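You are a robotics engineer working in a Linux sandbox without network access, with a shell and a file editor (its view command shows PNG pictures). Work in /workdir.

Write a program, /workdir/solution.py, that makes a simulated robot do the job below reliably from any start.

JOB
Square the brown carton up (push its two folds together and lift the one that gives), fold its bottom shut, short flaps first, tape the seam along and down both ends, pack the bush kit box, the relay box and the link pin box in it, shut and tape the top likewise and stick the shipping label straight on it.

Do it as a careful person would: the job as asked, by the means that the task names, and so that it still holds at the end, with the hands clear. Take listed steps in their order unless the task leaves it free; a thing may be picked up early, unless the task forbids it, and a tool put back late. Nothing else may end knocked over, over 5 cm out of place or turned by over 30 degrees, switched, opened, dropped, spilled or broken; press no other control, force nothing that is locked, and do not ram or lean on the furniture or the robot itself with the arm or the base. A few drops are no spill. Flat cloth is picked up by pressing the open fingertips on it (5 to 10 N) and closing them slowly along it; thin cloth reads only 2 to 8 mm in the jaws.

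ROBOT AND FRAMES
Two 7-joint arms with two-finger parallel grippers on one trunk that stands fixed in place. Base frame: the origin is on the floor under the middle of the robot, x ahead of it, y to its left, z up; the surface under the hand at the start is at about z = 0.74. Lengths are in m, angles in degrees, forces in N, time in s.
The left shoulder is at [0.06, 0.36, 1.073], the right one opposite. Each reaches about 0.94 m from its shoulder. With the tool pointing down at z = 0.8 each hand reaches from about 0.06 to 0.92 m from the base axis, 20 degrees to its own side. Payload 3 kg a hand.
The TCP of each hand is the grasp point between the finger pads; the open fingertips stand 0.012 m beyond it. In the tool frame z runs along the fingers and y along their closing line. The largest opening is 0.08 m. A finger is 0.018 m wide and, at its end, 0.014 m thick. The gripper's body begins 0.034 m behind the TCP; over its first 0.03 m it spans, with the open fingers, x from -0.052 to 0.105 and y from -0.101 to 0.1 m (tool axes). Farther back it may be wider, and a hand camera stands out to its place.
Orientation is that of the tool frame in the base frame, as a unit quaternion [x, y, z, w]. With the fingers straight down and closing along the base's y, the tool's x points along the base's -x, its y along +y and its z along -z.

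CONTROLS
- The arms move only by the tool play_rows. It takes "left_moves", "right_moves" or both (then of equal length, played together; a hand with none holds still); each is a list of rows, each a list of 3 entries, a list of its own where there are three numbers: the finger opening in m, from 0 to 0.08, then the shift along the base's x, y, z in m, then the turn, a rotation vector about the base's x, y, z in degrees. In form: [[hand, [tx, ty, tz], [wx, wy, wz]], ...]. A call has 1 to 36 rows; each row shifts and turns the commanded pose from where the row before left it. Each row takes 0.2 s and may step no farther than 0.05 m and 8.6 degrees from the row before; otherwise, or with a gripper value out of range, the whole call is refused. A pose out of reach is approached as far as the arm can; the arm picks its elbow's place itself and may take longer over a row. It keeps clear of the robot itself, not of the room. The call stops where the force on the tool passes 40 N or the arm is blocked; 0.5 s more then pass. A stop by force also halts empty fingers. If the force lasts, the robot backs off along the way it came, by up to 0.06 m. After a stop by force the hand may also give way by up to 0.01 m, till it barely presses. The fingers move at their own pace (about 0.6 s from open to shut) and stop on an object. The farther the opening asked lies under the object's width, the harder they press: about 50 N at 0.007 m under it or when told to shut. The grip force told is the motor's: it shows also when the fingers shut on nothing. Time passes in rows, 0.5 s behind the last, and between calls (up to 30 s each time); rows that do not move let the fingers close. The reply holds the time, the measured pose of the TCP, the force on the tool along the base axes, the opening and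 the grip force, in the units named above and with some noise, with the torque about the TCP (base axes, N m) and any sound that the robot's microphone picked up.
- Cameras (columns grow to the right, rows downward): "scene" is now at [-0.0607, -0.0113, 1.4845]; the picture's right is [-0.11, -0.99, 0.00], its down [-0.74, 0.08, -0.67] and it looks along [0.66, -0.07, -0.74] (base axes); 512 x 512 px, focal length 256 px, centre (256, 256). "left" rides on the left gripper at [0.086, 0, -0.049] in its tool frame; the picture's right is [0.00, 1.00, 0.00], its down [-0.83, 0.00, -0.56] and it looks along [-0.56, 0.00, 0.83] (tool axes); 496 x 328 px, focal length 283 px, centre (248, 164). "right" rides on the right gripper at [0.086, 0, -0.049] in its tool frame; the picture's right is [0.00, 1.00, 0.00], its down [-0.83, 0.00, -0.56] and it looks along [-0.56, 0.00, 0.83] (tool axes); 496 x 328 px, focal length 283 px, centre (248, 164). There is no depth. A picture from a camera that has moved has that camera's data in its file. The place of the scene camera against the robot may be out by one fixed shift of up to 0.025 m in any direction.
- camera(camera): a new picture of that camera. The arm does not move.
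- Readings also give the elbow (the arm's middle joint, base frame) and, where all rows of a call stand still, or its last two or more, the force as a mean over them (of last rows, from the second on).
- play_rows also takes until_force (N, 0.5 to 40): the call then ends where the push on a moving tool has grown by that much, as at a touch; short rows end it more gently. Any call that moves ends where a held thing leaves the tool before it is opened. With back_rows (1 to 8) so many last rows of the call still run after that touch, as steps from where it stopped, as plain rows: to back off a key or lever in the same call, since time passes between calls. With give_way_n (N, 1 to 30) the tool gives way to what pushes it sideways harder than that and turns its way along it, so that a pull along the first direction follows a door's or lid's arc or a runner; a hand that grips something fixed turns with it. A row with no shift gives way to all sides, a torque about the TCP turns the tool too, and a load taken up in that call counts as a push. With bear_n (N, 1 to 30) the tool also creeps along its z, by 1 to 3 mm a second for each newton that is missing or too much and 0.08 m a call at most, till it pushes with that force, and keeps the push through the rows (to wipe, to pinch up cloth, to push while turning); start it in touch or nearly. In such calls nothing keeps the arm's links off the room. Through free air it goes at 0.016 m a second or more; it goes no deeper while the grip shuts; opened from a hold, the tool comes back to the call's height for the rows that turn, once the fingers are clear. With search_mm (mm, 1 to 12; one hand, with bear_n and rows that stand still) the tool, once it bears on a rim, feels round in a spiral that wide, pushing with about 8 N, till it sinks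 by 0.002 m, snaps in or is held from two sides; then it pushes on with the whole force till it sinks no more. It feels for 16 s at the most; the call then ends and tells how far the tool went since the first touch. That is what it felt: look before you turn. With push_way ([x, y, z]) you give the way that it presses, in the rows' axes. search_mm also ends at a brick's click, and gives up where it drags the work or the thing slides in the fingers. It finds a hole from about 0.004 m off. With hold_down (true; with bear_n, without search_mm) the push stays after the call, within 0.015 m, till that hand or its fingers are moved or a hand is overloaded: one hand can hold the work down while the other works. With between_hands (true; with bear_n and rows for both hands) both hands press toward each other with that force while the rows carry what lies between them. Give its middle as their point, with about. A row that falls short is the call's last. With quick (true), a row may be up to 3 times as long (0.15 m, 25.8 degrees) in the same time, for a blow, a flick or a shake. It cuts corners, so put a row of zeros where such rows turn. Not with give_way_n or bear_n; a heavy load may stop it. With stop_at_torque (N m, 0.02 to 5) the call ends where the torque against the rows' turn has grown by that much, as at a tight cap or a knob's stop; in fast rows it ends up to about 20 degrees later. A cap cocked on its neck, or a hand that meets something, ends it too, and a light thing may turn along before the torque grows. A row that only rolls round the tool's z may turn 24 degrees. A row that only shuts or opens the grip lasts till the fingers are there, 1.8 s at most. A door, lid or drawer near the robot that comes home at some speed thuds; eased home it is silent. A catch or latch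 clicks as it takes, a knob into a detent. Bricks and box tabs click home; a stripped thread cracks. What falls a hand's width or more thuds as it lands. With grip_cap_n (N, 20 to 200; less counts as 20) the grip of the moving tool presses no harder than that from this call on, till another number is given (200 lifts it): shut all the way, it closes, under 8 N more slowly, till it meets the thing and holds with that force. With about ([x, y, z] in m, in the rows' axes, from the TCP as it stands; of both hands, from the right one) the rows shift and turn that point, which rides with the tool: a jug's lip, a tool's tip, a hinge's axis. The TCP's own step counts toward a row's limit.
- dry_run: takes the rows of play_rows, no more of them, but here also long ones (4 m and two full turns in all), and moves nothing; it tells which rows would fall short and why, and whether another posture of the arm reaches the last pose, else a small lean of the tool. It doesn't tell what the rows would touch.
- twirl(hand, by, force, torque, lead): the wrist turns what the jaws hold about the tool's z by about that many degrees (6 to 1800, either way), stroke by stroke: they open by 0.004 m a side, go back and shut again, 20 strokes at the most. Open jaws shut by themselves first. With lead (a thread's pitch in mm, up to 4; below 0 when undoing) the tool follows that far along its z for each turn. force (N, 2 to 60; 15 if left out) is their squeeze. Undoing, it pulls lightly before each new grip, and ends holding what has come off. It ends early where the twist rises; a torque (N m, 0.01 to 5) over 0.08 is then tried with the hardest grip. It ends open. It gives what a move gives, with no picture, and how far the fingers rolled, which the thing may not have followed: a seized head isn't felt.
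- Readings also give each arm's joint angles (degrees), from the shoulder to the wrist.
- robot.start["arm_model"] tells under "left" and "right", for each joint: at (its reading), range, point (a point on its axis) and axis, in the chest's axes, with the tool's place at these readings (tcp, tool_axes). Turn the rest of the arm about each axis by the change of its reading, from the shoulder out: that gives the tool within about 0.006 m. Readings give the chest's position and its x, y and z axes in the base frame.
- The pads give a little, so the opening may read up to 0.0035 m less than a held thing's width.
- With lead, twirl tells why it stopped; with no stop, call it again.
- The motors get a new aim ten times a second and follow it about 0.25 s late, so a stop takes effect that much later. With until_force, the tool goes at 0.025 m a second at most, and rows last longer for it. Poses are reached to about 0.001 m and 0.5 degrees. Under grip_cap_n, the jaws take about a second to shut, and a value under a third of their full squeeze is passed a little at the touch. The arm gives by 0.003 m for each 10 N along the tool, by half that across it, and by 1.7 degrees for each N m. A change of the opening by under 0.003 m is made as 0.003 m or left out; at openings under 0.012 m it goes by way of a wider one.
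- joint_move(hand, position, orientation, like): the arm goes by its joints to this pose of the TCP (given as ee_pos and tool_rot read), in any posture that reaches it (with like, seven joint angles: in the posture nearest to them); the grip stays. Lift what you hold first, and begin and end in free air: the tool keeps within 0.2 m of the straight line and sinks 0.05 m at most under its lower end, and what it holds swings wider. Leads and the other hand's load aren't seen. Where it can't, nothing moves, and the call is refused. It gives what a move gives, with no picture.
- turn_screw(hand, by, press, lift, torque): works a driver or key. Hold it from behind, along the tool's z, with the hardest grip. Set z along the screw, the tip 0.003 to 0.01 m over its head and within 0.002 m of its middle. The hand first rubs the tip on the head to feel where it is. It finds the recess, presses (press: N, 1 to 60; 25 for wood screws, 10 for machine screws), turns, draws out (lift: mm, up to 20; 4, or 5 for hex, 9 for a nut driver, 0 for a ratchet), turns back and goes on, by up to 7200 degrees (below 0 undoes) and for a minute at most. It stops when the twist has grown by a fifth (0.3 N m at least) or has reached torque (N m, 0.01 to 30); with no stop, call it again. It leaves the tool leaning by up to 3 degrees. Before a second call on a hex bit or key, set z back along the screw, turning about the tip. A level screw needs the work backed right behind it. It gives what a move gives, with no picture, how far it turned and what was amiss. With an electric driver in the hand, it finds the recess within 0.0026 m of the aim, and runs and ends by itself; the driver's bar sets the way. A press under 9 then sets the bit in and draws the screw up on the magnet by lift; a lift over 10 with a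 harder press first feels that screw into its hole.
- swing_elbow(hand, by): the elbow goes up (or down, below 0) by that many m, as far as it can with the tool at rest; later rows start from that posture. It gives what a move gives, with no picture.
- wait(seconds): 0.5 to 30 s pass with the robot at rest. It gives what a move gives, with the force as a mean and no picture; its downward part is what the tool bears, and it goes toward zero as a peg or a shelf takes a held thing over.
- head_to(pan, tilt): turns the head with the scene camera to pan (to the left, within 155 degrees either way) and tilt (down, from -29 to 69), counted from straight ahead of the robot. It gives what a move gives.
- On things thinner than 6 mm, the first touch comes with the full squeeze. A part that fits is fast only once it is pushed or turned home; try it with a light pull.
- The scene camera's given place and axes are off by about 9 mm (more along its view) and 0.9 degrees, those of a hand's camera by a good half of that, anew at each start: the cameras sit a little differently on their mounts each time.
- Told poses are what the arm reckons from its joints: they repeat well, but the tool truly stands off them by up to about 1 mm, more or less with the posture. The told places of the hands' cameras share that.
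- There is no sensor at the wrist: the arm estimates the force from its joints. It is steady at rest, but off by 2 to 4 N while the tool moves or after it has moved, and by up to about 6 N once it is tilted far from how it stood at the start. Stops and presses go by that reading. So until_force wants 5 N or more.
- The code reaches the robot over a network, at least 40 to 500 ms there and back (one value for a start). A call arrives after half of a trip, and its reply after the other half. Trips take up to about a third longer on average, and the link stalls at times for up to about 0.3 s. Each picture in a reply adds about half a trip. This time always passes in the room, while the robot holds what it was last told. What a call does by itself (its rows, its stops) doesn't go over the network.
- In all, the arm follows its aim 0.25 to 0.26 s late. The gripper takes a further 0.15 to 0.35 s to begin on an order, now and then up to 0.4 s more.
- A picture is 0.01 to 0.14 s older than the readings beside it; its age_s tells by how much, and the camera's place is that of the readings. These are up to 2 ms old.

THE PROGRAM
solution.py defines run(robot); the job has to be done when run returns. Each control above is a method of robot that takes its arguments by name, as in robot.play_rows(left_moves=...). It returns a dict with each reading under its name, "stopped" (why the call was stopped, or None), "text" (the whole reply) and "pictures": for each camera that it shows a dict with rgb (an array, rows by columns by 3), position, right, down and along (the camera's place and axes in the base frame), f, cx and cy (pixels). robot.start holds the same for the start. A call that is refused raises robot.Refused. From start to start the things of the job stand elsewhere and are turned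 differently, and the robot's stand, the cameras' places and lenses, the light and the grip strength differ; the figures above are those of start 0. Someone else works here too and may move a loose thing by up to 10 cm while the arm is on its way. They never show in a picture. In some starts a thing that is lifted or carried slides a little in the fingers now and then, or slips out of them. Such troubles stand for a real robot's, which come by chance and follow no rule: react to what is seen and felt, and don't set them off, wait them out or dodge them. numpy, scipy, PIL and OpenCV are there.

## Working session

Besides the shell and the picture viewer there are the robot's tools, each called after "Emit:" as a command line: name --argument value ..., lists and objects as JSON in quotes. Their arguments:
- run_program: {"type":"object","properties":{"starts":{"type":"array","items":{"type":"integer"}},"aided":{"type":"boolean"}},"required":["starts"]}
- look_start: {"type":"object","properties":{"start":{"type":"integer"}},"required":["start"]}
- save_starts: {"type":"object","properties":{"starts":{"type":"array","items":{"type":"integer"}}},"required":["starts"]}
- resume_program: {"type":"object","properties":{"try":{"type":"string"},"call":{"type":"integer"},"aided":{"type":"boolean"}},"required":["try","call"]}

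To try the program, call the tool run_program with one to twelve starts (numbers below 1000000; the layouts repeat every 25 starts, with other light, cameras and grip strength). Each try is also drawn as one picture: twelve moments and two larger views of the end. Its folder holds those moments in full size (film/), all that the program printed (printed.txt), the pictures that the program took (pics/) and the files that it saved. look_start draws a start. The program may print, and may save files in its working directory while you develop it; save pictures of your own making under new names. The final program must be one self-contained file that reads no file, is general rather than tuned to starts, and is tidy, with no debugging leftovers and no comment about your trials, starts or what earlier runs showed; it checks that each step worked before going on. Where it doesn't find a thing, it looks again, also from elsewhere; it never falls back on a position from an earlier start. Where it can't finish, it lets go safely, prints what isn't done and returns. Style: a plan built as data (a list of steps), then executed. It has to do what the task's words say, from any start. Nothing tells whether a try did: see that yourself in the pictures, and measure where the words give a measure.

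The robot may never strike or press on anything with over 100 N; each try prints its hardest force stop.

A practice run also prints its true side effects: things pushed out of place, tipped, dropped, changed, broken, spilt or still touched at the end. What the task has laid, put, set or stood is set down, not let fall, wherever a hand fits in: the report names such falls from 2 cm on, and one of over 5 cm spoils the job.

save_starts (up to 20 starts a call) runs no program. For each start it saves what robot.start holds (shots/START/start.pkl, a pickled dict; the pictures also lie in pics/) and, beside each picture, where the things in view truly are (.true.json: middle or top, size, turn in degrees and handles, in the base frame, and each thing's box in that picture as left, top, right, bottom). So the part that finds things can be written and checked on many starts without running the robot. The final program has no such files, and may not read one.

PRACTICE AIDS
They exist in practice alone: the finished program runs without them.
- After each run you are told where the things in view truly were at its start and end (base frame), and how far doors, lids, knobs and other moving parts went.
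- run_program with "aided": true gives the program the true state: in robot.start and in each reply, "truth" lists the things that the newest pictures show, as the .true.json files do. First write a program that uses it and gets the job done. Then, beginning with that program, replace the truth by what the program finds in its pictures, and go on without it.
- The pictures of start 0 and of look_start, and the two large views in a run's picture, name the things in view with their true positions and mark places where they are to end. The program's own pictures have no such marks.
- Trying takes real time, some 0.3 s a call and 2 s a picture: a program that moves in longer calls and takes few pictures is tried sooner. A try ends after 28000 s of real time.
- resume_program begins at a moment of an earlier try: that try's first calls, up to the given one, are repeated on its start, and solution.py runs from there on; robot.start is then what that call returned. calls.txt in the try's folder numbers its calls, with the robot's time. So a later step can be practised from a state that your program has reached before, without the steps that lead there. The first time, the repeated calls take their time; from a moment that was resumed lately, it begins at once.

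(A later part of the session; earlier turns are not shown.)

```bash
cd /workdir && cat main/c_scene.py main/d_poses.py
```

```text
# ---------------------------------------------------------------------------------------------
# Finding things
# ---------------------------------------------------------------------------------------------

CARTON_DOUBT = dict(x=0.03, y=0.03, yaw=15, skew=6, left=20, right=20, short=20)

# The ways in which the left, the right and the short flaps may stand.
FLAP_STATES = [(0, 0, 0), (-40, -40, 0), (0, 0, 50), (40, 0, 85), (0, 40, 85), (42, 42, 85),
               (90, 90, 90)]

# How far each thing may slide and turn in the fingers.
SLIPS = {"held label": dict(x=0.01, y=0.01, z=0.002, yaw=10, dip=2),
         "tape gun": dict(y=0.002, z=0.005, yaw=2, dip=6),
         **dict.fromkeys(BOXES, dict(x=0.01, y=0.002, z=0.005, dip=6))}


def vantage(target, side, distance, slant=32):
    """The hand pose whose camera sees the target from that side, `slant` off the vertical."""
    R = tool(side + 180, slant - 32)
    eye = target + distance * (way(side) * sin(slant) + UP * cos(slant))
    return Pose(eye - R @ CAMERA_AT, R, WIDE_OPEN)


def blocks_of(name, place):
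    blocks = THINGS[name].blocks
    if name in BOXES:
        blocks = [(0, 0, place.size[0] / 2, place.size[1] / 2, place.size[2])]
    elif name == "carton":
        spread = FLAP * sin(max(-place.left, -place.right, 0))
        upright = FLAP * cos(np.clip(min(place.left, place.right, place.short), 0, 85))
        blocks = [(0, 0, HALF_LENGTH, HALF_WIDTH + spread, place.z + upright - TABLE)]
    return [Obstacle(*(middle(place) + way(place.yaw) * x + way(place.yaw + 90) * y)[:2],
                     place.yaw, half_x, half_y, TABLE + height)
            for x, y, half_x, half_y, height in blocks]


def rim_of(name, place):
    """Points round the foot of a thing."""
    ring = np.array([(a, b, 0) for a, b, _ in block(*[np.linspace(-1, 1, 9)] * 2, (0,))
                     if max(abs(a), abs(b)) == 1])
    return np.vstack([vec(item.x, item.y, TABLE)
                      + ring * (item.half_x, item.half_y, 0) @ turn(UP, item.yaw).T
                      for item in blocks_of(name, place)])


def scrape(name, place, goal, obstacles):
    """How far a thing that slides to the goal would run into the obstacles."""
    rims = np.linspace(rim_of(name, place), rim_of(name, goal), 5)
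    return max(min(gap(rims[0], obstacles), 0.005) - gap(np.vstack(rims), obstacles), 0)


def label_place(carton):
    """Where the label belongs: along the left half of the top."""
    x, y, z = middle(carton, 0.001) + way(carton.yaw + 90) * 0.036
    return Place(x, y, carton.yaw, z)


class Scene:
    """Looks for the things on the table and keeps track of where they are."""

    def __init__(self, arms):
        self.arms = arms
        self.cameras = {name: Camera(name) for name in ("scene",) + HANDS}
        self.places = {}
        self.carton = None
        self.near, self.left, self.right = 0.5, 0.5, -0.5
        self.board = Place(1.1, 0, 0)

    def snap(self, name):
        picture = self.arms.call("camera", camera=name)["pictures"][name]
        opening = self.arms.opening(name) if name in HANDS else None
        return View(self.cameras[name], picture, opening)

    def overview(self):
        self.arms.rest(*HANDS)
        return self.snap("scene")

    def view_of(self, hand, target, side, distance, slant=32):
        """A picture of the target, from as near to the given place as the hand can safely get."""
        obstacles = self.obstacles()
        for farther in (0, 0.06, 0.12, 0.2):
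            for heading, more in ((side, 0), (side, 12), (side, 24), (180, 0), (180, 24)):
                pose = vantage(target, heading, distance + farther, slant + more)
                if clearance([pose], obstacles) > 0.012 and self.arms.can_reach(hand, pose):
                    self.arms.make_way(other(hand), pose)
                    self.arms.reach(hand, pose)
                    return self.snap(hand)
        raise Trouble(f"the {hand} hand finds no place to look from")

    def on_table(self, x, y, margin=0.0):
        return self.near + margin < x < 1.1 and self.right + margin < y < self.left - margin

    def obstacles(self, *ignored):
        """The leaflet's board, the room to both sides of the table, and the things on it."""
        board = self.board
        found = [Obstacle(*(middle(board) + way(board.yaw) * (0.1 + 0.4 * height))[:2], board.yaw,
                          0.1, 0.225, TABLE + height + 0.04) for height in np.arange(0, 0.26, 0.04)]
        found += [Obstacle(0.7, y, 0, 1, 0.1, 2) for y in (self.left + 0.28, self.right - 0.28)]
        for name, place in {**self.places, "carton": self.carton}.items():
            if place and name not in ignored:
                found += blocks_of(name, place)
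        return found

    def spot(self, name, view, around=None, size=None):
        """Where the thing seems to be in one picture, or None."""
        def allowed(x, y):
            close = around is None or np.hypot(x - around.x, y - around.y) < 0.16
            return close and self.on_table(x, y, -0.03)

        size = size or BOXES.get(name, [None])[0]
        place = sketch(view, name, Place(0, 0, 0, THINGS[name].foot, 0, size), allowed)
        usual = -90 if name == "flat carton" else 0
        return place and place._replace(yaw=wrap(place.yaw, THINGS[name].period, usual))

    def search(self, name):
        """Find a thing roughly: with the head camera, or else from over parts of the table."""
        place = self.spot(name, self.overview())
        for hand in HANDS:
            for y in (0.1, 0.35, 0.55):
                if place is None:
                    target = vec(0.76, y * SIDE[hand], TABLE)
                    place = self.spot(name, self.view_of(hand, target, 180, 0.48))
            self.arms.rest(hand)
        require(place is not None, f"the {name} is not to be seen")
        return place

    def locate(self, name):
        """Where the thing was last seen; it is searched for if it has been lost."""
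        if name not in self.places:
            self.places[name] = self.search(name)
        return self.places[name]

    def measure(self, name, view, around):
        """The thing's place in one close picture, whichever way it lies, or None."""
        best, best_share = None, 0.5
        for size in BOXES.get(name, [None]):
            guess = best_share < 0.9 and self.spot(name, view, around, size)
            if guess:
                place, share = fit([view], THINGS[name], guess, dict(x=0.02, y=0.02, yaw=15))
                if share > best_share:
                    best, best_share = place, share + 0.1
        return best

    def inspect(self, name, hand, side=180):
        """Measure a thing from close by; look elsewhere if it is no longer where it was."""
        thing = THINGS[name]
        for aside, slant in ((0, 32), (0, 44), (40, 22), (-40, 32), (0, 32)):
            known = self.places.pop(name, None) or self.search(name)
            away = middle(known) - middle(self.carton or known)
            if name in BOXES and 0 < np.hypot(*away[:2]) < 0.3:
                side = np.degrees(np.arctan2(away[1], away[0]))
            view = self.view_of(hand, middle(known, thing.height), side + aside, thing.distance,
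                                slant)
            place = self.measure(name, view, known)
            if place:
                self.places[name] = place
                if np.hypot(place.x - known.x, place.y - known.y) < 0.04:
                    return place
        raise Trouble(f"the {name} cannot be made out")

    def inspect_handle(self):
        """Measure the handle of a gun that stands on its edge; its heading is toward the roll."""
        name = "gun's handle"
        thing, handle = THINGS[name], self.search(name)
        views = [self.view_of("left", middle(handle), side, thing.distance)
                 for side in (180, 120, 240)]
        handle, share = fit(views, thing, self.spot(name, views[0], handle) or handle,
                            dict(x=0.03, y=0.03, yaw=15, z=0.015, dip=15))
        require(share > 0.5 and abs(handle.dip) > 3, "the tape gun cannot be made out")
        self.places[name] = handle
        return handle._replace(yaw=handle.yaw + 180 * (handle.dip > 0), dip=-abs(handle.dip))

    def in_fingers(self, name, hand, hold, size=None, view=None):
        """Where a held thing seems to be, counted from where it would be with this hold on it."""
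        view, now = view or self.snap(hand), self.arms.measured(hand)
        back = hold.R @ now.R.T
        view.position, view.axes = hold.p + back @ (view.position - now.p), back @ view.axes
        place, share = fit([view], THINGS[name], Place(0, 0, 0, 0, 0, size), SLIPS[name],
                           reaches=(40, 25, 15, 8, 5, 4, 3))
        require(share > 0.3, f"the {name} does not sit in the fingers as it should")
        return place

    def in_carton(self, name, hand):
        """Whether a box is to be seen in the open carton, from any of three sides."""
        carton = self.carton
        floor = block((-0.11, 0.11), (-0.075, 0.075), (-0.09, -0.03)) @ turn(UP, carton.yaw).T
        for side in (180, 90 * SIDE[hand], 135 * SIDE[hand]):
            view = self.view_of(hand, middle(carton, -0.06), side, 0.36, 22)
            seen = view.mask(THINGS[name].colour) & view.cover([middle(carton) + floor])
            if seen.sum() > 200:
                return True
        return False

    def tape_shows(self, view, points):
        """Whether tape lies on the carton at these points, with bare card to both sides."""
        warmth = view.chroma[..., 0] - view.chroma[..., 2]
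        aside = way(self.carton.yaw + 90) * 0.042
        on, left, right = (view.sample(warmth, points + aside * side) for side in (0, 1, -1))
        return np.median(on - (left + right) / 2) > 0.025

    def inspect_tape(self):
        """Check that the tape runs along the seam and down both ends."""
        carton = self.carton
        for hand, end in (("left", 1), ("right", -1)):
            self.arms.rest(other(hand))
            edge = middle(carton) + way(carton.yaw) * HALF_LENGTH * end
            side = carton.yaw + (62 if hand == "left" else -160)
            view = self.view_of(hand, edge - UP * 0.02, side, 0.27, 50)
            require((view.position - edge) @ way(carton.yaw) * end > 0.03, "an end is out of sight")
            for first, last in ((edge - UP * 0.03, edge - UP * 0.045), (edge, middle(carton))):
                require(self.tape_shows(view, np.linspace(first, last, 30)), "some tape is missing")

    def label_on_carton(self):
        """The label's place on the carton's top, or None if it is not there."""
        guess = label_place(self.carton)
        view = self.view_of("left", middle(guess), 120, 0.26)
        label, share = fit([view], THINGS["label"], guess, dict(x=0.02, y=0.02, yaw=10),
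                           reaches=(30, 20, 12, 8, 5, 3))
        return label if share > 0.4 else None

    def inspect_carton(self, **expected):
        """Measure the squared-up carton and its flaps from both sides, however it stands."""
        thing = THINGS["carton"]
        guess = self.carton = self.carton._replace(**expected)
        for side, farther in ((125, 0.0), (150, 0.06), (105, 0.03)):
            sides = {"left": side, "right": wrap(guess.yaw, 180, 45) / 2 - side}
            self.arms.rise(*HANDS)
            views = [self.view_of(hand, middle(guess, thing.height), sides[hand],
                                  thing.distance + farther, 36) for hand in HANDS]
            carton, share = fit(views, thing, guess, CARTON_DOUBT)
            for flaps in [guess[5:]] + FLAP_STATES if share < 0.64 else []:
                for place in placings(views, Carton(*guess[:4], 0, *flaps)):
                    place, matched = fit(views, thing, place, CARTON_DOUBT)
                    if matched > share + 0.05:
                        carton, share = place, matched
            if share > 0.52:
                self.carton = carton
                return carton
        raise Trouble("the carton cannot be made out")

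    def calibrate(self):
        """Learn how the three cameras sit, from the flat carton's outline in several pictures."""
        name, doubt = "flat carton", dict(x=0.05, y=0.05, yaw=15)
        flat = self.search(name)
        views = [self.snap("scene")]
        views += [self.view_of(hand, middle(flat), 90 * SIDE[hand], 0.52) for hand in HANDS]
        flat, share = fit(views, THINGS[name], self.spot(name, views[1]) or flat, doubt, True)
        require(share > 0.6, "the flat carton's outline is unclear")
        for hand in reversed(HANDS):
            self.arms.rest(other(hand))
            corner = middle(flat) - way(flat.yaw) * 0.15 * SIDE[hand] - way(flat.yaw + 90) * 0.09
            views += [self.view_of(hand, corner, side * SIDE[hand], 0.24) for side in (180, 20)]
        flat, share = fit(views, THINGS[name], flat, doubt, True)
        require(share > 0.75, "the flat carton's outline is unclear")
        self.places[name] = flat

    def survey(self):
        """Find the table's edges, the leaflet's board and all the things of the job."""
        self.arms.call("head_to", pan=0, tilt=42)
        self.calibrate()
        view = self.overview()
        self.near, self.left, self.right = table_edges(view)
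        self.board = board_foot(view) or self.board
        for name in (*BOXES, "tape gun", "label"):
            place = self.spot(name, view) or self.search(name)
            doubt = dict(x=0.005, y=0.005, yaw=8)
            self.places[name] = fit([view], THINGS[name], place, doubt, reaches=(3, 2))[0]
        for name, hand in (("label", "right"), ("tape gun", "left")):
            self.inspect(name, hand)
            self.arms.rest(hand)


# ---------------------------------------------------------------------------------------------
# Hand poses for the work on the carton
# ---------------------------------------------------------------------------------------------

# The height of the upper long flaps' hinges while the carton stands upside down, and upright.
HINGES = {"bottom": TABLE + 0.1775, "top": TABLE + 0.1035}

# The height at which the hands hold the carton when it first stands.
STANDING = TABLE + 0.133

# The seam's heading for taping and labelling, at which both arms reach well.
TAPING = 25.0

# Joint angles near those that each kind of work needs.
POSTURES = {
    "end on": {"left": (2, 10, -9, 111, 73, 96, -93), "right": (5, 10, -2, 112, 77, 88, -91)},
    "long flaps": {"left": (-12, 16, 26, 123, 60, 45, -124), "right": (20, 45, 0, 70, 30, 70, -60)},
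    "turning": {"left": (20, 25, -10, 115, 80, 45, -120), "right": (10, 55, 5, 60, 40, 80, -110)},
    "holding": {"right": (0, 55, 48, 72, -45, 50, 25)},
    "label": {"left": (10, 48, 10, 78, 20, 70, -125), "right": (10, 45, 0, 85, 115, 30, -15)},
}

# Stages of opening the flat carton: the angle between its two lower walls, how far the longer
# one is lifted, the squeeze, the left and right tool's tilt, and how far the push has moved
# from the fingers' sides to their tips. The carton is sheared past square, as it springs back.
OPENING = [(2, 0, -15, 0, 0, 0), (2, 0, 6, 0, 0, 0), (2, 0, 28, 0, 0, 0), (6, 0, 28, 0, 0, 0),
           (12, 0, 20, 0, 0, 0), (25, 0, 12, 0, 0, 0), (40, 6, 9, 3, 3, 0), (55, 16, 8, 8, 10, 0),
           (70, 27, 7, 12, 16, 0), (90, 34, 7, 20, 22, 0), (105, 39, 7, 32, 32, 0),
           (120, 42, 7, 48, 48, 0.3), (135, 43, 8, 65, 65, 0.7), (135, 43, 12, 80, 80, 1)]


def opening_pose(flat, hand, stage):
    """Fingers on one fold of the flat carton, pushing it toward the other fold."""
    angle, lift, squeeze, left_tilt, right_tilt, tips = stage
    along = way(flat.yaw)
    knee = middle(flat, 0.003) + along * 0.035 - way(flat.yaw + 90) * 0.008
    short = along * cos(angle - lift) + UP * sin(angle - lift)
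    left = knee + 0.22 * (UP * sin(lift) - along * cos(lift)) + 0.006 * tips * short
    right = knee + (0.15 - 0.006 * tips) * short
    push = unit(right - left) * squeeze / 1700
    if hand == "left":
        fold, R, depth = left + push, tool(flat.yaw, left_tilt), 0.0105
    else:
        fold, R, depth = right - push, tool(flat.yaw + 180, right_tilt), 0.0052
    return Pose(fold + R @ vec(0.009 * (1 - tips), 0, -depth * (1 - tips) - 0.014 * tips), R, 0.04)


def standing_pose(flat, hand, point, roll, apart=0.0):
    """The hand while the opened carton is carried to a point and rolled onto its top flaps."""
    left, right = (opening_pose(flat, side, OPENING[-1]).p for side in HANDS)
    frame = turn(UP, (-90 - flat.yaw) * roll / 90) @ turn(way(flat.yaw), -roll)
    offset = ((left - right) / 2 - way(flat.yaw) * apart) * SIDE[hand]
    R = tool(flat.yaw + 90 - 90 * SIDE[hand], 80 + 10 * min(roll / 45, 1))
    return Pose(point + frame @ offset, frame @ R, 0.04)


def end_on_pose(carton, hand, lower, upper, depth):
    """Fingers that reach in over one end of a carton whose seam runs from right to left.

    The two fingers are given as (inward, upward) from the hinge of the near long flap.
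    """
    inward, across = -SIDE[hand] * way(carton.yaw), way(carton.yaw - 90)
    pointing = inward * cos(15) - UP * sin(15)
    hinge = (middle(carton) - way(carton.yaw - 90 - carton.skew) * 0.0755
             + inward * (depth - 0.11))
    first, second = (hinge + across * a + UP * b + inward * (b - lower[1]) * sin(15) / cos(15)
                     for a, b in (lower, upper))
    R = axes(unit(np.cross(first - second, pointing)) * SIDE[hand], pointing)
    opening = np.clip(np.linalg.norm(second - first) - FINGER_THICKNESS, 0, WIDE_OPEN)
    return Pose((first + second) / 2 - R[:, 2] * 0.006, R, opening)


def flap_pose(carton, hand, angle, radius=0.06, tilt=55, inside=False):
    """Fingertips on the hand's long flap, with that flap folded in by `angle` from upright."""
    heading = carton.yaw - 90 * SIDE[hand]
    inward = way(heading)
    normal = (UP * sin(angle) - inward * cos(angle)) * (-1 if inside else 1)
    point = (middle(carton) - inward * 0.076 + normal * 0.002
             + (inward * sin(angle) + UP * cos(angle)) * radius)
    return fingertips_at(point, tool(heading, tilt), 0.06 if inside else WIDE_OPEN, normal)


def bracing_pose(carton, back=0.0):
    """The left hand astride its edge of the carton: one finger on the flap, one at the wall."""
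    inward = way(carton.yaw - 90)
    on_flap, at_wall = (middle(carton, up) - inward * (0.0765 - across)
                        for across, up in ((0.044, 0.008), (-0.004, -0.025)))
    R = axes(-way(carton.yaw), np.cross(way(carton.yaw), unit(on_flap - at_wall)))
    return fingertips_at((on_flap + at_wall) / 2 - R[:, 2] * back, R,
                         np.linalg.norm(on_flap - at_wall))


def pinching_pose(carton, hand, flap, bend):
    """Fingers astride the middle of the left or the right long flap, bent in from upright."""
    outward = way(carton.yaw + 90 * SIDE[flap] - carton.skew)
    fold = turn(way(carton.yaw), bend * SIDE[flap])
    return Pose(middle(carton) + outward * 0.0765 + fold @ UP * 0.063,
                fold @ tool(carton.yaw, 0, SIDE[hand]))


def on_top(carton, along, across=0.0, height=0.0):
    """A point over the shut flaps, counted from the middle of the seam."""
    return middle(carton, 0.001 + height) + way(carton.yaw) * along + way(carton.yaw + 90) * across


def pressing_pose(point, heading, tilt, grip):
    return fingertips_at(point, tool(heading, tilt), grip, UP)


# The right hand presses both long flaps down and turns aside to make room for the gun:
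# its heading from the seam's, its tilt, its height over the shut flaps and its opening.
HOLDING = [(0, 20, 0.075, 0.08), (0, 20, 0.03, 0.08), (0, 20, 0.015, 0.06), (0, 20, 0.005, 0.04),
           (0, 20, -0.002, 0.025), (30, 25, -0.002, 0.025), (55, 28, -0.002, 0.04),
           (76, 30, -0.002, 0.06), (76, 45, -0.003, 0.06), (72, 45, -0.005, 0.054)]

# The way of the gun's roller: along the seam, over the shut flaps, and the gun's lean. Each part
# but the first begins where the roller has felt its way onto a face of the carton.
STROKE = {
    "approach": [(-0.155, -0.041, -15), (-0.134, -0.041, -15)],
    "near end": [(-0.116, -0.041, -15), (-0.116, -0.004, -15), (-0.115, 0.006, -15),
                 (-0.112, 0.014, -15), (-0.108, 0.026, -15), (-0.1, 0.026, -15), (-0.1, 0.02, -15)],
    "onto the top": [(-0.1, 0.0115, -15), (-0.085, 0.012, -15)],
    "seam": [(-0.03, 0.0125, 0), (0.03, 0.0125, 15), (0.08, 0.011, 35)],
    "round the edge": [(0.11, 0.009, 50), (0.125, 0.009, 50), (0.136, 0.002, 50),
                       (0.138, -0.008, 50), (0.133, -0.009, 50)],
    "far end": [(0.119, -0.009, 50), (0.118, -0.038, 50)],
    "cutting": [(0.1195, -0.038, 42), (0.1205, -0.036, 39), (0.1215, -0.032, 36),
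                (0.122, -0.028, 33)],
    "away": [(0.15, -0.034, 38), (0.155, 0.04, 30)],
}
GUN_HOLD = Pose(GUN_GRIP, tool(0))


def taping_pose(carton, along, height, lean, across=0.0, hold=GUN_HOLD):
    """The hand that holds the gun with its roller there, leaning forward by `lean`."""
    gun = axes(-UP * cos(lean) - way(carton.yaw) * sin(lean), way(carton.yaw + 90))
    return Pose(on_top(carton, along, across, height) + gun @ (hold.p - GUN_ROLLER), gun @ hold.R)


def clamping_pose(hand, point, yaw, roll, tilt, press):
    """Fingertips on one long wall, opposite those of the other hand, rolled about their line."""
    frame = turn(UP, yaw) @ turn(LEFT, roll)
    R = tool(-90 * SIDE[hand], 90 - tilt)
    wall = HALF_WIDTH - press + FINGER_HALF_WIDTH * abs(sin(tilt))
    return Pose(point + frame @ (LEFT * SIDE[hand] * wall - R[:, 2] * FINGER_TIP), frame @ R, 0.07)


# The fingertips as they pinch the label and draw it off: along it from its free end, over it,
# and their opening. The lower finger gets well under the end before it lifts it, as the glue may
# hold where it first touches.
DRAWING = [(0, 0.05, 0.05), (0, -0.004, 0.05), (0.0345, -0.004, 0.05), (0.03, 0.0085, 0.02),
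           (0.013, 0.026, 0), (-0.01, 0.06, 0), (-0.02, 0.13, 0)]

# The held end of the label on its way down: along its place, over it, and the fingers' pitch.
LAYING = [(0.008, 0.085, 48), (0.006, 0.073, 48), (-0.006, 0.061, 50), (-0.015, 0.05, 52),
          (-0.022, 0.038, 55), (-0.027, 0.026, 56)]


def label_hold(label):
    """Fingers that pinch the label's end aslant from the right, to keep clear of the carton."""
    slant = np.clip(42 - 0.35 * label.yaw, 35, 53)
    return fingertips_at(-AHEAD * FINGER_HALF_WIDTH * sin(slant), axes(way(slant + 90), way(slant)))


def label_pose(place, hold, along, height, pitch):
    """The hand that holds the label's end there, pointing down along it."""
    x, y, z = middle(place, height) + way(place.yaw) * along
    return absolute(hold, Place(x, y, place.yaw, z, pitch))


def drawing_poses(label):
    hold = label_hold(label)
    return [label_pose(label, hold, along - HALF_LABEL[0], height, 45)._replace(grip=grip)
            for along, height, grip in DRAWING]


def dabbing_pose(place, along, height, heading=180, tilt=10):
    return pressing_pose(middle(place, height) + way(place.yaw) * along, place.yaw + heading, tilt,
                         0.025)


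def standing_poses(x, y):
    """The poses that come closest to other things, when the carton is first stood at this place."""
    return [standing_pose(Place(x, y, -90), hand, vec(x, y, STANDING), 90, 0.075) for hand in HANDS]


def closing_poses(x, y):
    """The same for folding and taping it."""
    taping, end_on = (Carton(x, y, yaw, HINGES["top"]) for yaw in (TAPING, 90))
    poses = [taping_pose(taping, 0.14, -0.04, lean)._replace(grip=0.02) for lean in (50, 30)]
    poses += [flap_pose(taping, "right", 0, 0.004, 40), flap_pose(taping, "right", -25),
              bracing_pose(taping)]
    for hand in HANDS:
        poses += [end_on_pose(end_on, hand, (0.058, 0.02), (-0.006, 0.06), -0.05),
                  end_on_pose(end_on, hand, (0.058, 0.005), (-0.023, 0.052), 0.024),
                  clamping_pose(hand, vec(x - 0.04, y, TABLE + 0.15), TAPING, 0, 12, -0.03)]
    return poses


def packing_poses(x, y):
    """The same for setting it down right way up, and packing it."""
    return [pose for hand in HANDS for pose in (
        clamping_pose(hand, vec(x + 0.045, y, TABLE + 0.085), 0, 180, -14, -0.03),
        flap_pose(Carton(x, y, 0, HINGES["top"]), hand, -68, 0.078, 42))]


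# How a box is held: the camera's heading from the box's own, how far the fingers swing toward
# the camera and sideways, how far along the box they are and how deep their tips reach.
Grasp = namedtuple("Grasp", "side tilt roll shift depth")


def box_pose(place, grasp):
    length, width, height = place.size
    heading, skew = place.yaw + grasp.side, wrap(grasp.side, 90)
    span = width if abs(wrap(grasp.side, 180)) < 45 else length
    R = turn(way(heading), grasp.roll) @ tool(heading, grasp.tilt, 1)
    point = middle(place, height + FINGER_TIP - grasp.depth) + way(heading - skew) * grasp.shift
    return Pose(point, R, min(span + 0.022 + 0.03 * abs(sin(skew)), WIDE_OPEN))


def box_grasps(place, hand):
    """The ways to take a box, each with a measure of how awkward it is; the plainest first."""
    length = place.size[0]
    found = []
    for side, skew, tilt, roll, shift, depth in block(
            range(0, 360, 90 if length < 0.06 else 180), (0, -25, 25), (0, -20, 20, -35, 35, 48),
            (0, -15, 15), (0, -0.2, 0.2, -0.33, 0.33), (0.022, 0.016)):
        swing = abs(wrap(SIDE[hand] * (place.yaw + side + skew) - 115))
        if swing < 150 and abs(shift) * length < length / 2 - 0.012:
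            cost = (swing / 60 + side % 180 / 30 + abs(skew) / 6 + abs(tilt) / 15 + abs(roll) / 4
                    + abs(shift) * 6 - depth * 200)
            found.append((cost, Grasp(side + skew, tilt, roll, shift * length, depth)))
    return sorted(found)
```

```bash
cd /workdir && sed -n 1,400p main/e_job.py
```

```text
# ---------------------------------------------------------------------------------------------
# The steps of the job
# ---------------------------------------------------------------------------------------------

BOX_GRIP = 25
FLAP_GRIP = 50
FULL_GRIP = 200
ROLLER_FORCE = 7
HOLDING_FORCE = 24
CARRY_HEIGHT = 0.1
CLAMP = 0.007

# Which hand packs a box, how it holds it, how far beyond the seam it goes and how high over the
# floor it may stay. The first two lie end to end across the carton, and the third lies on top.
Packing = namedtuple("Packing", "hand grasp across leeway")
PACKING = {"relay box": Packing("left", Grasp(0, 30, 0, -0.018, 0.013), 0.0495, 0.015),
           "bush kit box": Packing("right", Grasp(0, 30, 0, -0.002, 0.013), 0.026, 0.015),
           "link pin box": Packing("left", Grasp(0, 0, 0, 0, 0.013), -0.02, 0.057)}


class Job:
    """One method for each step; each looks before it acts and checks what it has done."""

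    def __init__(self, robot):
        self.arms = Arms(robot)
        self.scene = Scene(self.arms)
        self.site = None
        self.gun_home = None
        self.label_home = None
        self.taken_at = {}
        self.cleared = set()
        self.balked = []

    # ----- Taking things and putting them down ---------------------------------------------------

    def pick_up(self, name, hand, pose, width, force):
        """Go down round a thing, feeling for anything in the way, and grip it."""
        arms = self.arms
        arms.reach(hand, raised(pose, 0.055))
        self.balked.append(pose)
        require(not arms.go(hand, pose, step=0.01, until_force=9), "the fingers met something")
        self.balked.pop()
        self.taken_at[hand] = pose._replace(grip=None)
        del self.scene.places[name]
        require(abs(arms.grasp(hand, force) - width) < 0.015, f"the {name} is not in the fingers")

    def untried(self, pose):
        """Whether a pose differs from all those at which the hand has met something."""
        return all(abs(hand_points(pose) - hand_points(old)).max() > 0.015 for old in self.balked)

    def drag(self, hand, pose, shift, force):
        """Press the fingertips on a thing that lies a little below this pose, and draw it along."""
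        arms = self.arms
        arms.reach(hand, pose)
        arms.go(hand, raised(pose, -0.03), step=0.005, until_force=8)
        arms.go(hand, Pose(arms.aim[hand].p + shift), step=0.008, least=4, bear_n=force,
                push_way=[0, 0, -1])
        arms.take_up([hand])
        arms.go(hand, raised(arms.aim[hand], 0.05))

    def set_down(self, hand, pose):
        """Lower what the hand holds until it is borne; gives how far over the pose that was."""
        arms, above = self.arms, np.inf
        for _ in range(3):
            arms.go(hand, raised(pose, -0.006)._replace(grip=None), step=0.005, until_force=6)
            before, above = above, arms.measured(hand).p[2] - pose.p[2]
            if above < 0.008 or before - above < 0.006:
                break
        return above

    def let_go(self, hand, wider=0.022, up=0.07):
        arms = self.arms
        arms.go(hand, Pose(grip=min(arms.opening(hand) + wider, WIDE_OPEN)))
        self.taken_at.pop(hand, None)
        arms.go(hand, raised(arms.aim[hand], up), step=0.025)

    def put_back(self, hand):
        """Set what the hand holds down where it was taken."""
        arms, pose = self.arms, self.taken_at[hand]
        if np.linalg.norm((arms.aim[hand].p - pose.p)[:2]) > 0.02:
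            arms.rise(hand)
            arms.go(hand, arms.overhead(pose))
        arms.go(hand, raised(pose, 0.05))
        self.set_down(hand, pose)
        self.let_go(hand, 0.03)

    def back_out(self, hand):
        """Open the fingers and draw them back the way they point."""
        arms, pose = self.arms, self.arms.aim[hand]
        self.taken_at.pop(hand, None)
        if pose.p[2] < arms.ceiling:
            arms.go(hand, Pose(grip=max(pose.grip, min(arms.opening(hand) + 0.02, WIDE_OPEN))))
            arms.go(hand, Pose(pose.p - pose.R[:, 2] * 0.06), step=0.015)

    def withdraw(self):
        self.arms.rest(*HANDS)

    def recover(self):
        """Draw the hands clear, putting back what they hold, and look at the carton again."""
        arms = self.arms
        arms.take_up(HANDS)
        if self.taken_at:
            arms.move({hand: [Pose()] for hand in self.taken_at}, least=6)
        loaded = [hand for hand in self.taken_at if arms.opening(hand) > 0.01]
        for hand in HANDS:
            if hand not in loaded:
                self.back_out(hand)
        arms.rest(*(hand for hand in HANDS if hand not in loaded))
        for hand in loaded:
            self.put_back(hand)
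        arms.rest(*HANDS)
        if self.scene.carton:
            self.scene.inspect_carton()

    # ----- Making room ---------------------------------------------------------------------------

    def choose_site(self, poses_at, liked, obstacles, needed=()):
        """A spot for the carton near the one liked, with room for the hands in these poses.

        The carton itself keeps clear of the obstacles, and of the hand poses that are `needed`.
        """
        def merit(site):
            x, y, _ = site
            cartons = [Carton(x, y, yaw, HINGES["bottom"]) for yaw in (TAPING, 55, 90)]
            shut = Carton(x, y, TAPING, HINGES["bottom"], 0, 90, 90, 90)
            room = min(clearance(poses_at(x, y), obstacles), 0.025,
                       gap(np.vstack([rim_of("carton", at) for at in cartons]), obstacles) - 0.02,
                       *(clearance([pose], blocks_of("carton", shut)) for pose in needed))
            stretch = max(np.hypot(x - 0.06, y - 0.36) - 0.7, np.hypot(x - 0.06, y + 0.36) - 0.75, 0)
            return room - 0.1 * np.linalg.norm(site - liked) - 0.5 * stretch

        nearest = max(self.scene.near + 0.1, 0.63)
        return max(block(nearest + np.arange(4) * 0.01, np.arange(-0.08, 0.13, 0.01), (TABLE,)),
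                   key=merit)

    def survey(self):
        """Find everything, and choose the spot where the carton is folded and taped."""
        scene = self.scene
        scene.survey()
        grasp = absolute(GUN_HOLD, scene.places["tape gun"])._replace(grip=0.06)
        self.site = self.choose_site(closing_poses, vec(0.66, 0.03, TABLE),
                                     scene.obstacles("flat carton", *BOXES),
                                     [raised(grasp, up) for up in (0, 0.05, 0.1)]
                                     + drawing_poses(scene.places["label"]))

    def choose_grasp(self, name):
        """The plainest grasp that the arm reaches with the hand clear of all else, or None."""
        place, obstacles = self.scene.locate(name), self.scene.obstacles(name)
        hand = PACKING[name].hand
        best, least = None, np.inf
        for cost, grasp in box_grasps(place, hand):
            if cost > least:
                break
            pose = box_pose(place, grasp)
            room = min(clearance([pose, raised(pose, 0.04)], obstacles),
                       hand_points(pose)[:, 2].min() - TABLE + 0.005, 0.01)
            cost += (0.01 - room) * 1500
            if room > 0 and cost < least and self.untried(pose) and all(
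                    self.arms.posture(hand, raised(pose, up))[1] > 6 for up in (0, CARRY_HEIGHT)):
                best, least = grasp, cost
        return best

    def free_spot(self, name, grasp):
        """A place for a box at the side of the table, turned as it will lie in the carton."""
        scene, side = self.scene, SIDE[PACKING[name].hand]
        obstacles = scene.obstacles(name)
        yaw = wrap(90 + grasp.side, 180, 135 * side) - grasp.side
        packing = PACKING[name].grasp._replace(side=-90 * side - yaw)

        def merit(place):
            if not scene.on_table(place.x, place.y, 0.06):
                return -9
            room = min(clearance([box_pose(place, grasp), box_pose(place, packing)], obstacles),
                       gap(rim_of(name, place), obstacles) - 0.03)
            return (8 * min(room, 0.02) + min(abs(place.y - self.site[1]), 0.54)
                    - 0.3 * abs(place.x - 0.66) - 0.05 * abs(place.y))

        spots = block(np.arange(0.58, 0.82, 0.02), side * np.arange(0.3, 0.69, 0.015))
        return max((scene.places[name]._replace(x=x, y=y, yaw=yaw) for x, y in spots), key=merit)

    def way_out(self, name):
        """How to drag a box toward open ground: the hand, its pose and the shift; or None."""
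        arms, place, obstacles = self.arms, self.scene.locate(name), self.scene.obstacles(name)
        shoulder = arms.chain[PACKING[name].hand].points[0]

        def merit(goal):
            return (min(gap(rim_of(name, goal), obstacles), 0.08)
                    - 10 * scrape(name, place, goal, obstacles)
                    - max(np.hypot(goal.x - shoulder[0], goal.y - shoulder[1]) - 0.72, 0)
                    - 0.1 * np.linalg.norm(middle(goal) - middle(place)))

        goals = [place._replace(x=x, y=y)
                 for x, y in block(*np.add.outer(place[:2], np.arange(-0.18, 0.19, 0.03)))
                 if self.scene.on_table(x, y, 0.04)]
        for goal in sorted(goals, key=merit, reverse=True)[:12]:
            if merit(goal) < merit(place) + 0.01:
                break
            shift = middle(goal) - middle(place)
            point = middle(place, place.size[2] + 0.02) - unit(shift) * 0.006
            for tilt, heading, hand in product((0, 25, 40, 55), range(-180, 180, 30), HANDS):
                pose = fingertips_at(point, tool(heading, tilt, 1), 0.0, UP)
                path = [pose._replace(p=pose.p + shift * share - UP * 0.02) for share in (0, 0.5, 1)]
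                if clearance(path, obstacles) > 0.008 and all(
                        arms.posture(hand, stage)[1] > 8 for stage in path):
                    return hand, pose, shift
        return None

    def draw_out(self, name):
        """Drag a box that cannot be grasped where it lies."""
        self.scene.inspect(name, PACKING[name].hand)
        if not self.choose_grasp(name):
            way_out = self.way_out(name)
            require(way_out, f"the {name} cannot be got at")
            hand, pose, shift = way_out
            self.arms.rest(other(hand))
            self.drag(hand, pose, shift, 9)
            self.arms.rest(hand)
            x, y, _ = middle(self.scene.places[name]) + shift
            self.scene.places[name] = self.scene.places[name]._replace(x=x, y=y)

    def set_aside(self, name):
        """Move a box to the side, out of the way of the work."""
        arms, scene = self.arms, self.scene
        if not self.choose_grasp(name):
            self.draw_out(name)
        hand, grasp = PACKING[name].hand, self.choose_grasp(name)
        arms.rest(other(hand))
        place = scene.inspect(name, hand, scene.places[name].yaw + grasp.side if grasp else 180)
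        grasp = self.choose_grasp(name)
        require(grasp is not None, f"there is no room to take the {name}")
        spot = self.free_spot(name, grasp)
        taking, setting = box_pose(place, grasp), box_pose(spot, grasp)
        self.pick_up(name, hand, taking, taking.grip - 0.027, BOX_GRIP)
        first, last = (wrap(at.yaw + grasp.side, near=115 * SIDE[hand]) for at in (place, spot))
        halfway = place._replace(x=min(place.x, 0.8), yaw=(first + last) / 2 - grasp.side)
        arms.go(hand, *(raised(box_pose(at, grasp), up)._replace(grip=None) for at, up in (
            (place, CARRY_HEIGHT), (halfway, CARRY_HEIGHT), (spot, CARRY_HEIGHT), (spot, 0.025))),
            step=0.03)
        require(arms.opening(hand) > 0.02, f"the {name} has slipped out")
        self.set_down(hand, setting)
        scene.places[name] = spot
        self.let_go(hand)

    def clear_boxes(self, dragging=False):
        """Set aside the boxes that lie near the work, as far as they can be got at."""
        for name in BOXES:
            near = abs(self.scene.locate(name).y - self.site[1]) < 0.44
            if near and name not in self.cleared and (self.choose_grasp(name)
                                                      or dragging and self.way_out(name)):
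                self.set_aside(name)
                self.cleared.add(name)

    # ----- Squaring the carton up ----------------------------------------------------------------

    def opening_room(self, flat, obstacles):
        return clearance([opening_pose(flat, hand, stage) for hand in HANDS
                          for stage in OPENING[:1] + OPENING[7::2]], obstacles)

    def slide_flat(self):
        """Slide the flat carton, under two fingertips, to where both folds can be got at."""
        arms, scene, name = self.arms, self.scene, "flat carton"
        obstacles = scene.obstacles(name)
        boxes = [item for box in BOXES for item in blocks_of(box, scene.locate(box))]
        for slides_left in (3, 2, 1, 0):
            hand = HANDS[int(scene.locate(name).y < -0.01)]
            arms.rest(other(hand))
            flat = scene.inspect(name, hand)

            def merit(goal):
                return (min(self.opening_room(goal, obstacles), 0.02)
                        - scrape(name, flat, goal, obstacles)
                        + 0.3 * min(gap(rim_of(name, goal), boxes), 0.05)
                        - 0.03 * np.linalg.norm(middle(goal) - middle(flat)))

            spots = block(np.arange(scene.near + 0.1, 0.76, 0.015), np.arange(-0.16, 0.17, 0.015))
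            goal = max((flat._replace(x=x, y=y) for x, y in spots), key=merit)
            if merit(flat) > merit(goal) - 0.006 or not slides_left:
                break
            heading = flat.yaw + 90 - 90 * SIDE[hand]
            point = middle(flat, 0.035) - way(heading) * 0.035
            self.drag(hand, pressing_pose(point, heading, 0, 0.07), middle(goal) - middle(flat), 12)
            scene.places[name] = goal
        require(self.opening_room(flat, obstacles) > -0.003, "there is no room to open the carton")

    def square_up(self):
        """Push the folds together, follow the one that rises, and stand the carton bottom up."""
        arms, scene = self.arms, self.scene
        flat = scene.places["flat carton"]
        x, y, _ = self.choose_site(standing_poses, self.site, scene.obstacles("flat carton"))

        def through(stages, **options):
            return arms.both(lambda hand: [opening_pose(flat, hand, stage) for stage in stages],
                             **options)

        for hand in HANDS:
            arms.travel(hand, opening_pose(flat, hand, OPENING[0]))
        arms.both(lambda hand: [raised(opening_pose(flat, hand, OPENING[0]), 0.03)])
        require(not through(OPENING[:1], step=0.01, until_force=12), "the fingers met something")
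        through(OPENING[1:-2], least=4)
        with suppress(Trouble):  # where the walls meet their stops, a force stop does no harm
            through(OPENING[-2:], least=6)
        through(OPENING[-1:], least=3)
        lifted = (arms.aim["left"].p + arms.aim["right"].p) / 2 + UP * 0.06
        high, standing = vec(x, y, lifted[2]), vec(x, y, STANDING)
        carried = [(lifted, 0), ((lifted + high) / 2, 45), (high, 90), (standing + UP * 0.012, 90)]
        arms.both(lambda hand: [standing_pose(flat, hand, *stage) for stage in carried], spin=6)
        arms.both(lambda hand: [standing_pose(flat, hand, standing, 90)], step=0.004)
        arms.both(lambda hand: [standing_pose(flat, hand, standing, 90, 0.075),
                                standing_pose(flat, hand, standing + UP * 0.05, 90, 0.11)],
                  step=0.01)
        del scene.places["flat carton"]
        scene.carton = Carton(x, y, 53, HINGES["bottom"], -9)
        carton = scene.inspect_carton()
        require(abs(carton.skew) < 20, "the carton is not square")

    # ----- Folding -------------------------------------------------------------------------------

    def pinching_path(self, carton, goal):
        """The opening, hand and poses for sliding the carton; a far flap is bent toward the arm."""
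        stages = [Carton(*values) for values in np.linspace(carton, goal, 10)]
        for bend, opening in ((0, 0.05), (14, 0.07), (25, WIDE_OPEN)):
            paths = [(hand, [pinching_pose(stage, hand, flap, angle)
                             for stage, angle in zip(stages, np.linspace(bend, 0, 10))])
                     for flap in reversed(HANDS) for hand in HANDS if getattr(carton, flap) < 25]
            paths = [(hand, poses) for hand, poses in paths if self.arms.can_reach(hand, poses[0])]
            if paths:
                return opening, *max(paths, key=lambda path: sum(self.arms.can_reach(path[0], pose)
                                                                 for pose in path[1][3::3]))
        raise Trouble("no upright flap is within reach")

    def swivel(self, yaw):
        """Pinch an upright long flap and slide the carton round until its seam has this heading."""
        arms, scene = self.arms, self.scene
        for _ in range(3):
            carton = scene.carton
            goal = carton._replace(x=self.site[0], y=self.site[1], yaw=yaw)
            if np.linalg.norm(middle(carton) - middle(goal)) < 0.022 and abs(carton.yaw - yaw) < 6:
                return
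            opening, hand, (first, *sliding) = self.pinching_path(carton, goal)
            arms.rest(other(hand))
            arms.reach(hand, Pose(first.p - first.R[:, 2] * 0.05, first.R, opening))
            arms.go(hand, first, step=0.02)
            require(0.001 < arms.grasp(hand, FLAP_GRIP) < 0.008, "the flap is not in the fingers")
            arms.go(hand, *(raised(pose, 0.001) for pose in sliding))
            self.let_go(hand, 0.04)
            scene.inspect_carton(x=goal.x, y=goal.y, yaw=yaw)
        raise Trouble("the carton does not slide into place")

    def fold_short_flaps(self):
        """Press both short flaps down from the ends, and crease one long flap over them.

        The lower fingers stay on the short flaps and keep the carton from sliding. Halfway they
        step out from under the long flap, one after the other, so that it can be pressed flat.
        """
        arms, scene = self.arms, self.scene
        carton = scene.carton
        under, beyond = 0.046 if carton.left < 25 else 0.058, 0.097

        def level(height, depth):
            return (under, height), (under - 0.081, height + 0.047), depth

        def folding(angle, inward, height=0.004, depth=0.024):
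            return (inward, height), (0.058 * sin(angle) - 0.011 * cos(angle),
                                      0.058 * cos(angle) + 0.011 * sin(angle)), depth

        def through(*stages, hands=HANDS, step=0.008):
            arms.move({hand: [end_on_pose(carton, hand, *stage) for stage in stages]
                       for hand in hands}, step=step, spin=3, ramp=True)

        for hand in HANDS:
            arms.travel(hand, end_on_pose(carton, hand, *level(0.13, -0.06)),
                        POSTURES["end on"][hand])
        through(level(0.13, -0.06), level(0.055, -0.025), step=0.03)
        through(level(0.05, 0.012), level(0.032, 0.024), level(0.005, 0.024))
        through(*(folding(angle, under) for angle in (0, 20, 40, 55)))
        for hand in HANDS:
            through(folding(38, under, 0.014), folding(35, under, 0.016, -0.028),
                    folding(35, beyond, 0.028, -0.028), folding(35, beyond, 0.028),
                    folding(35, beyond), folding(55, beyond), hands=[hand])
        through(*(folding(angle, beyond) for angle in (72, 90, 72, 52, 32)))
        through(folding(32, beyond, 0.02), folding(32, beyond, 0.02, -0.06), step=0.02)
        carton = scene.inspect_carton(left=40, right=carton.right, short=85)
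        require(carton.left > 28 and carton.short > 50, "the short flaps have sprung back")

    def fold_long_flaps(self):
        """Fold the left flap and then the right one, each while the other hand backs the carton."""
        arms, scene = self.arms, self.scene
        carton = scene.carton

        def right(*stage):
            return flap_pose(carton, "right", *stage)

        arms.travel("left", bracing_pose(carton, 0.06))
        arms.travel("right", right(-40), POSTURES["long flaps"]["right"])
        arms.move({"left": [bracing_pose(carton, 0.1), bracing_pose(carton, 0.06)],
                   "right": [right(-40, 0.09), right(-40, 0.03, 40)]})
        arms.go("right", right(0, 0.004, 40), step=0.008)
        arms.go("left", bracing_pose(carton), step=0.008)
```

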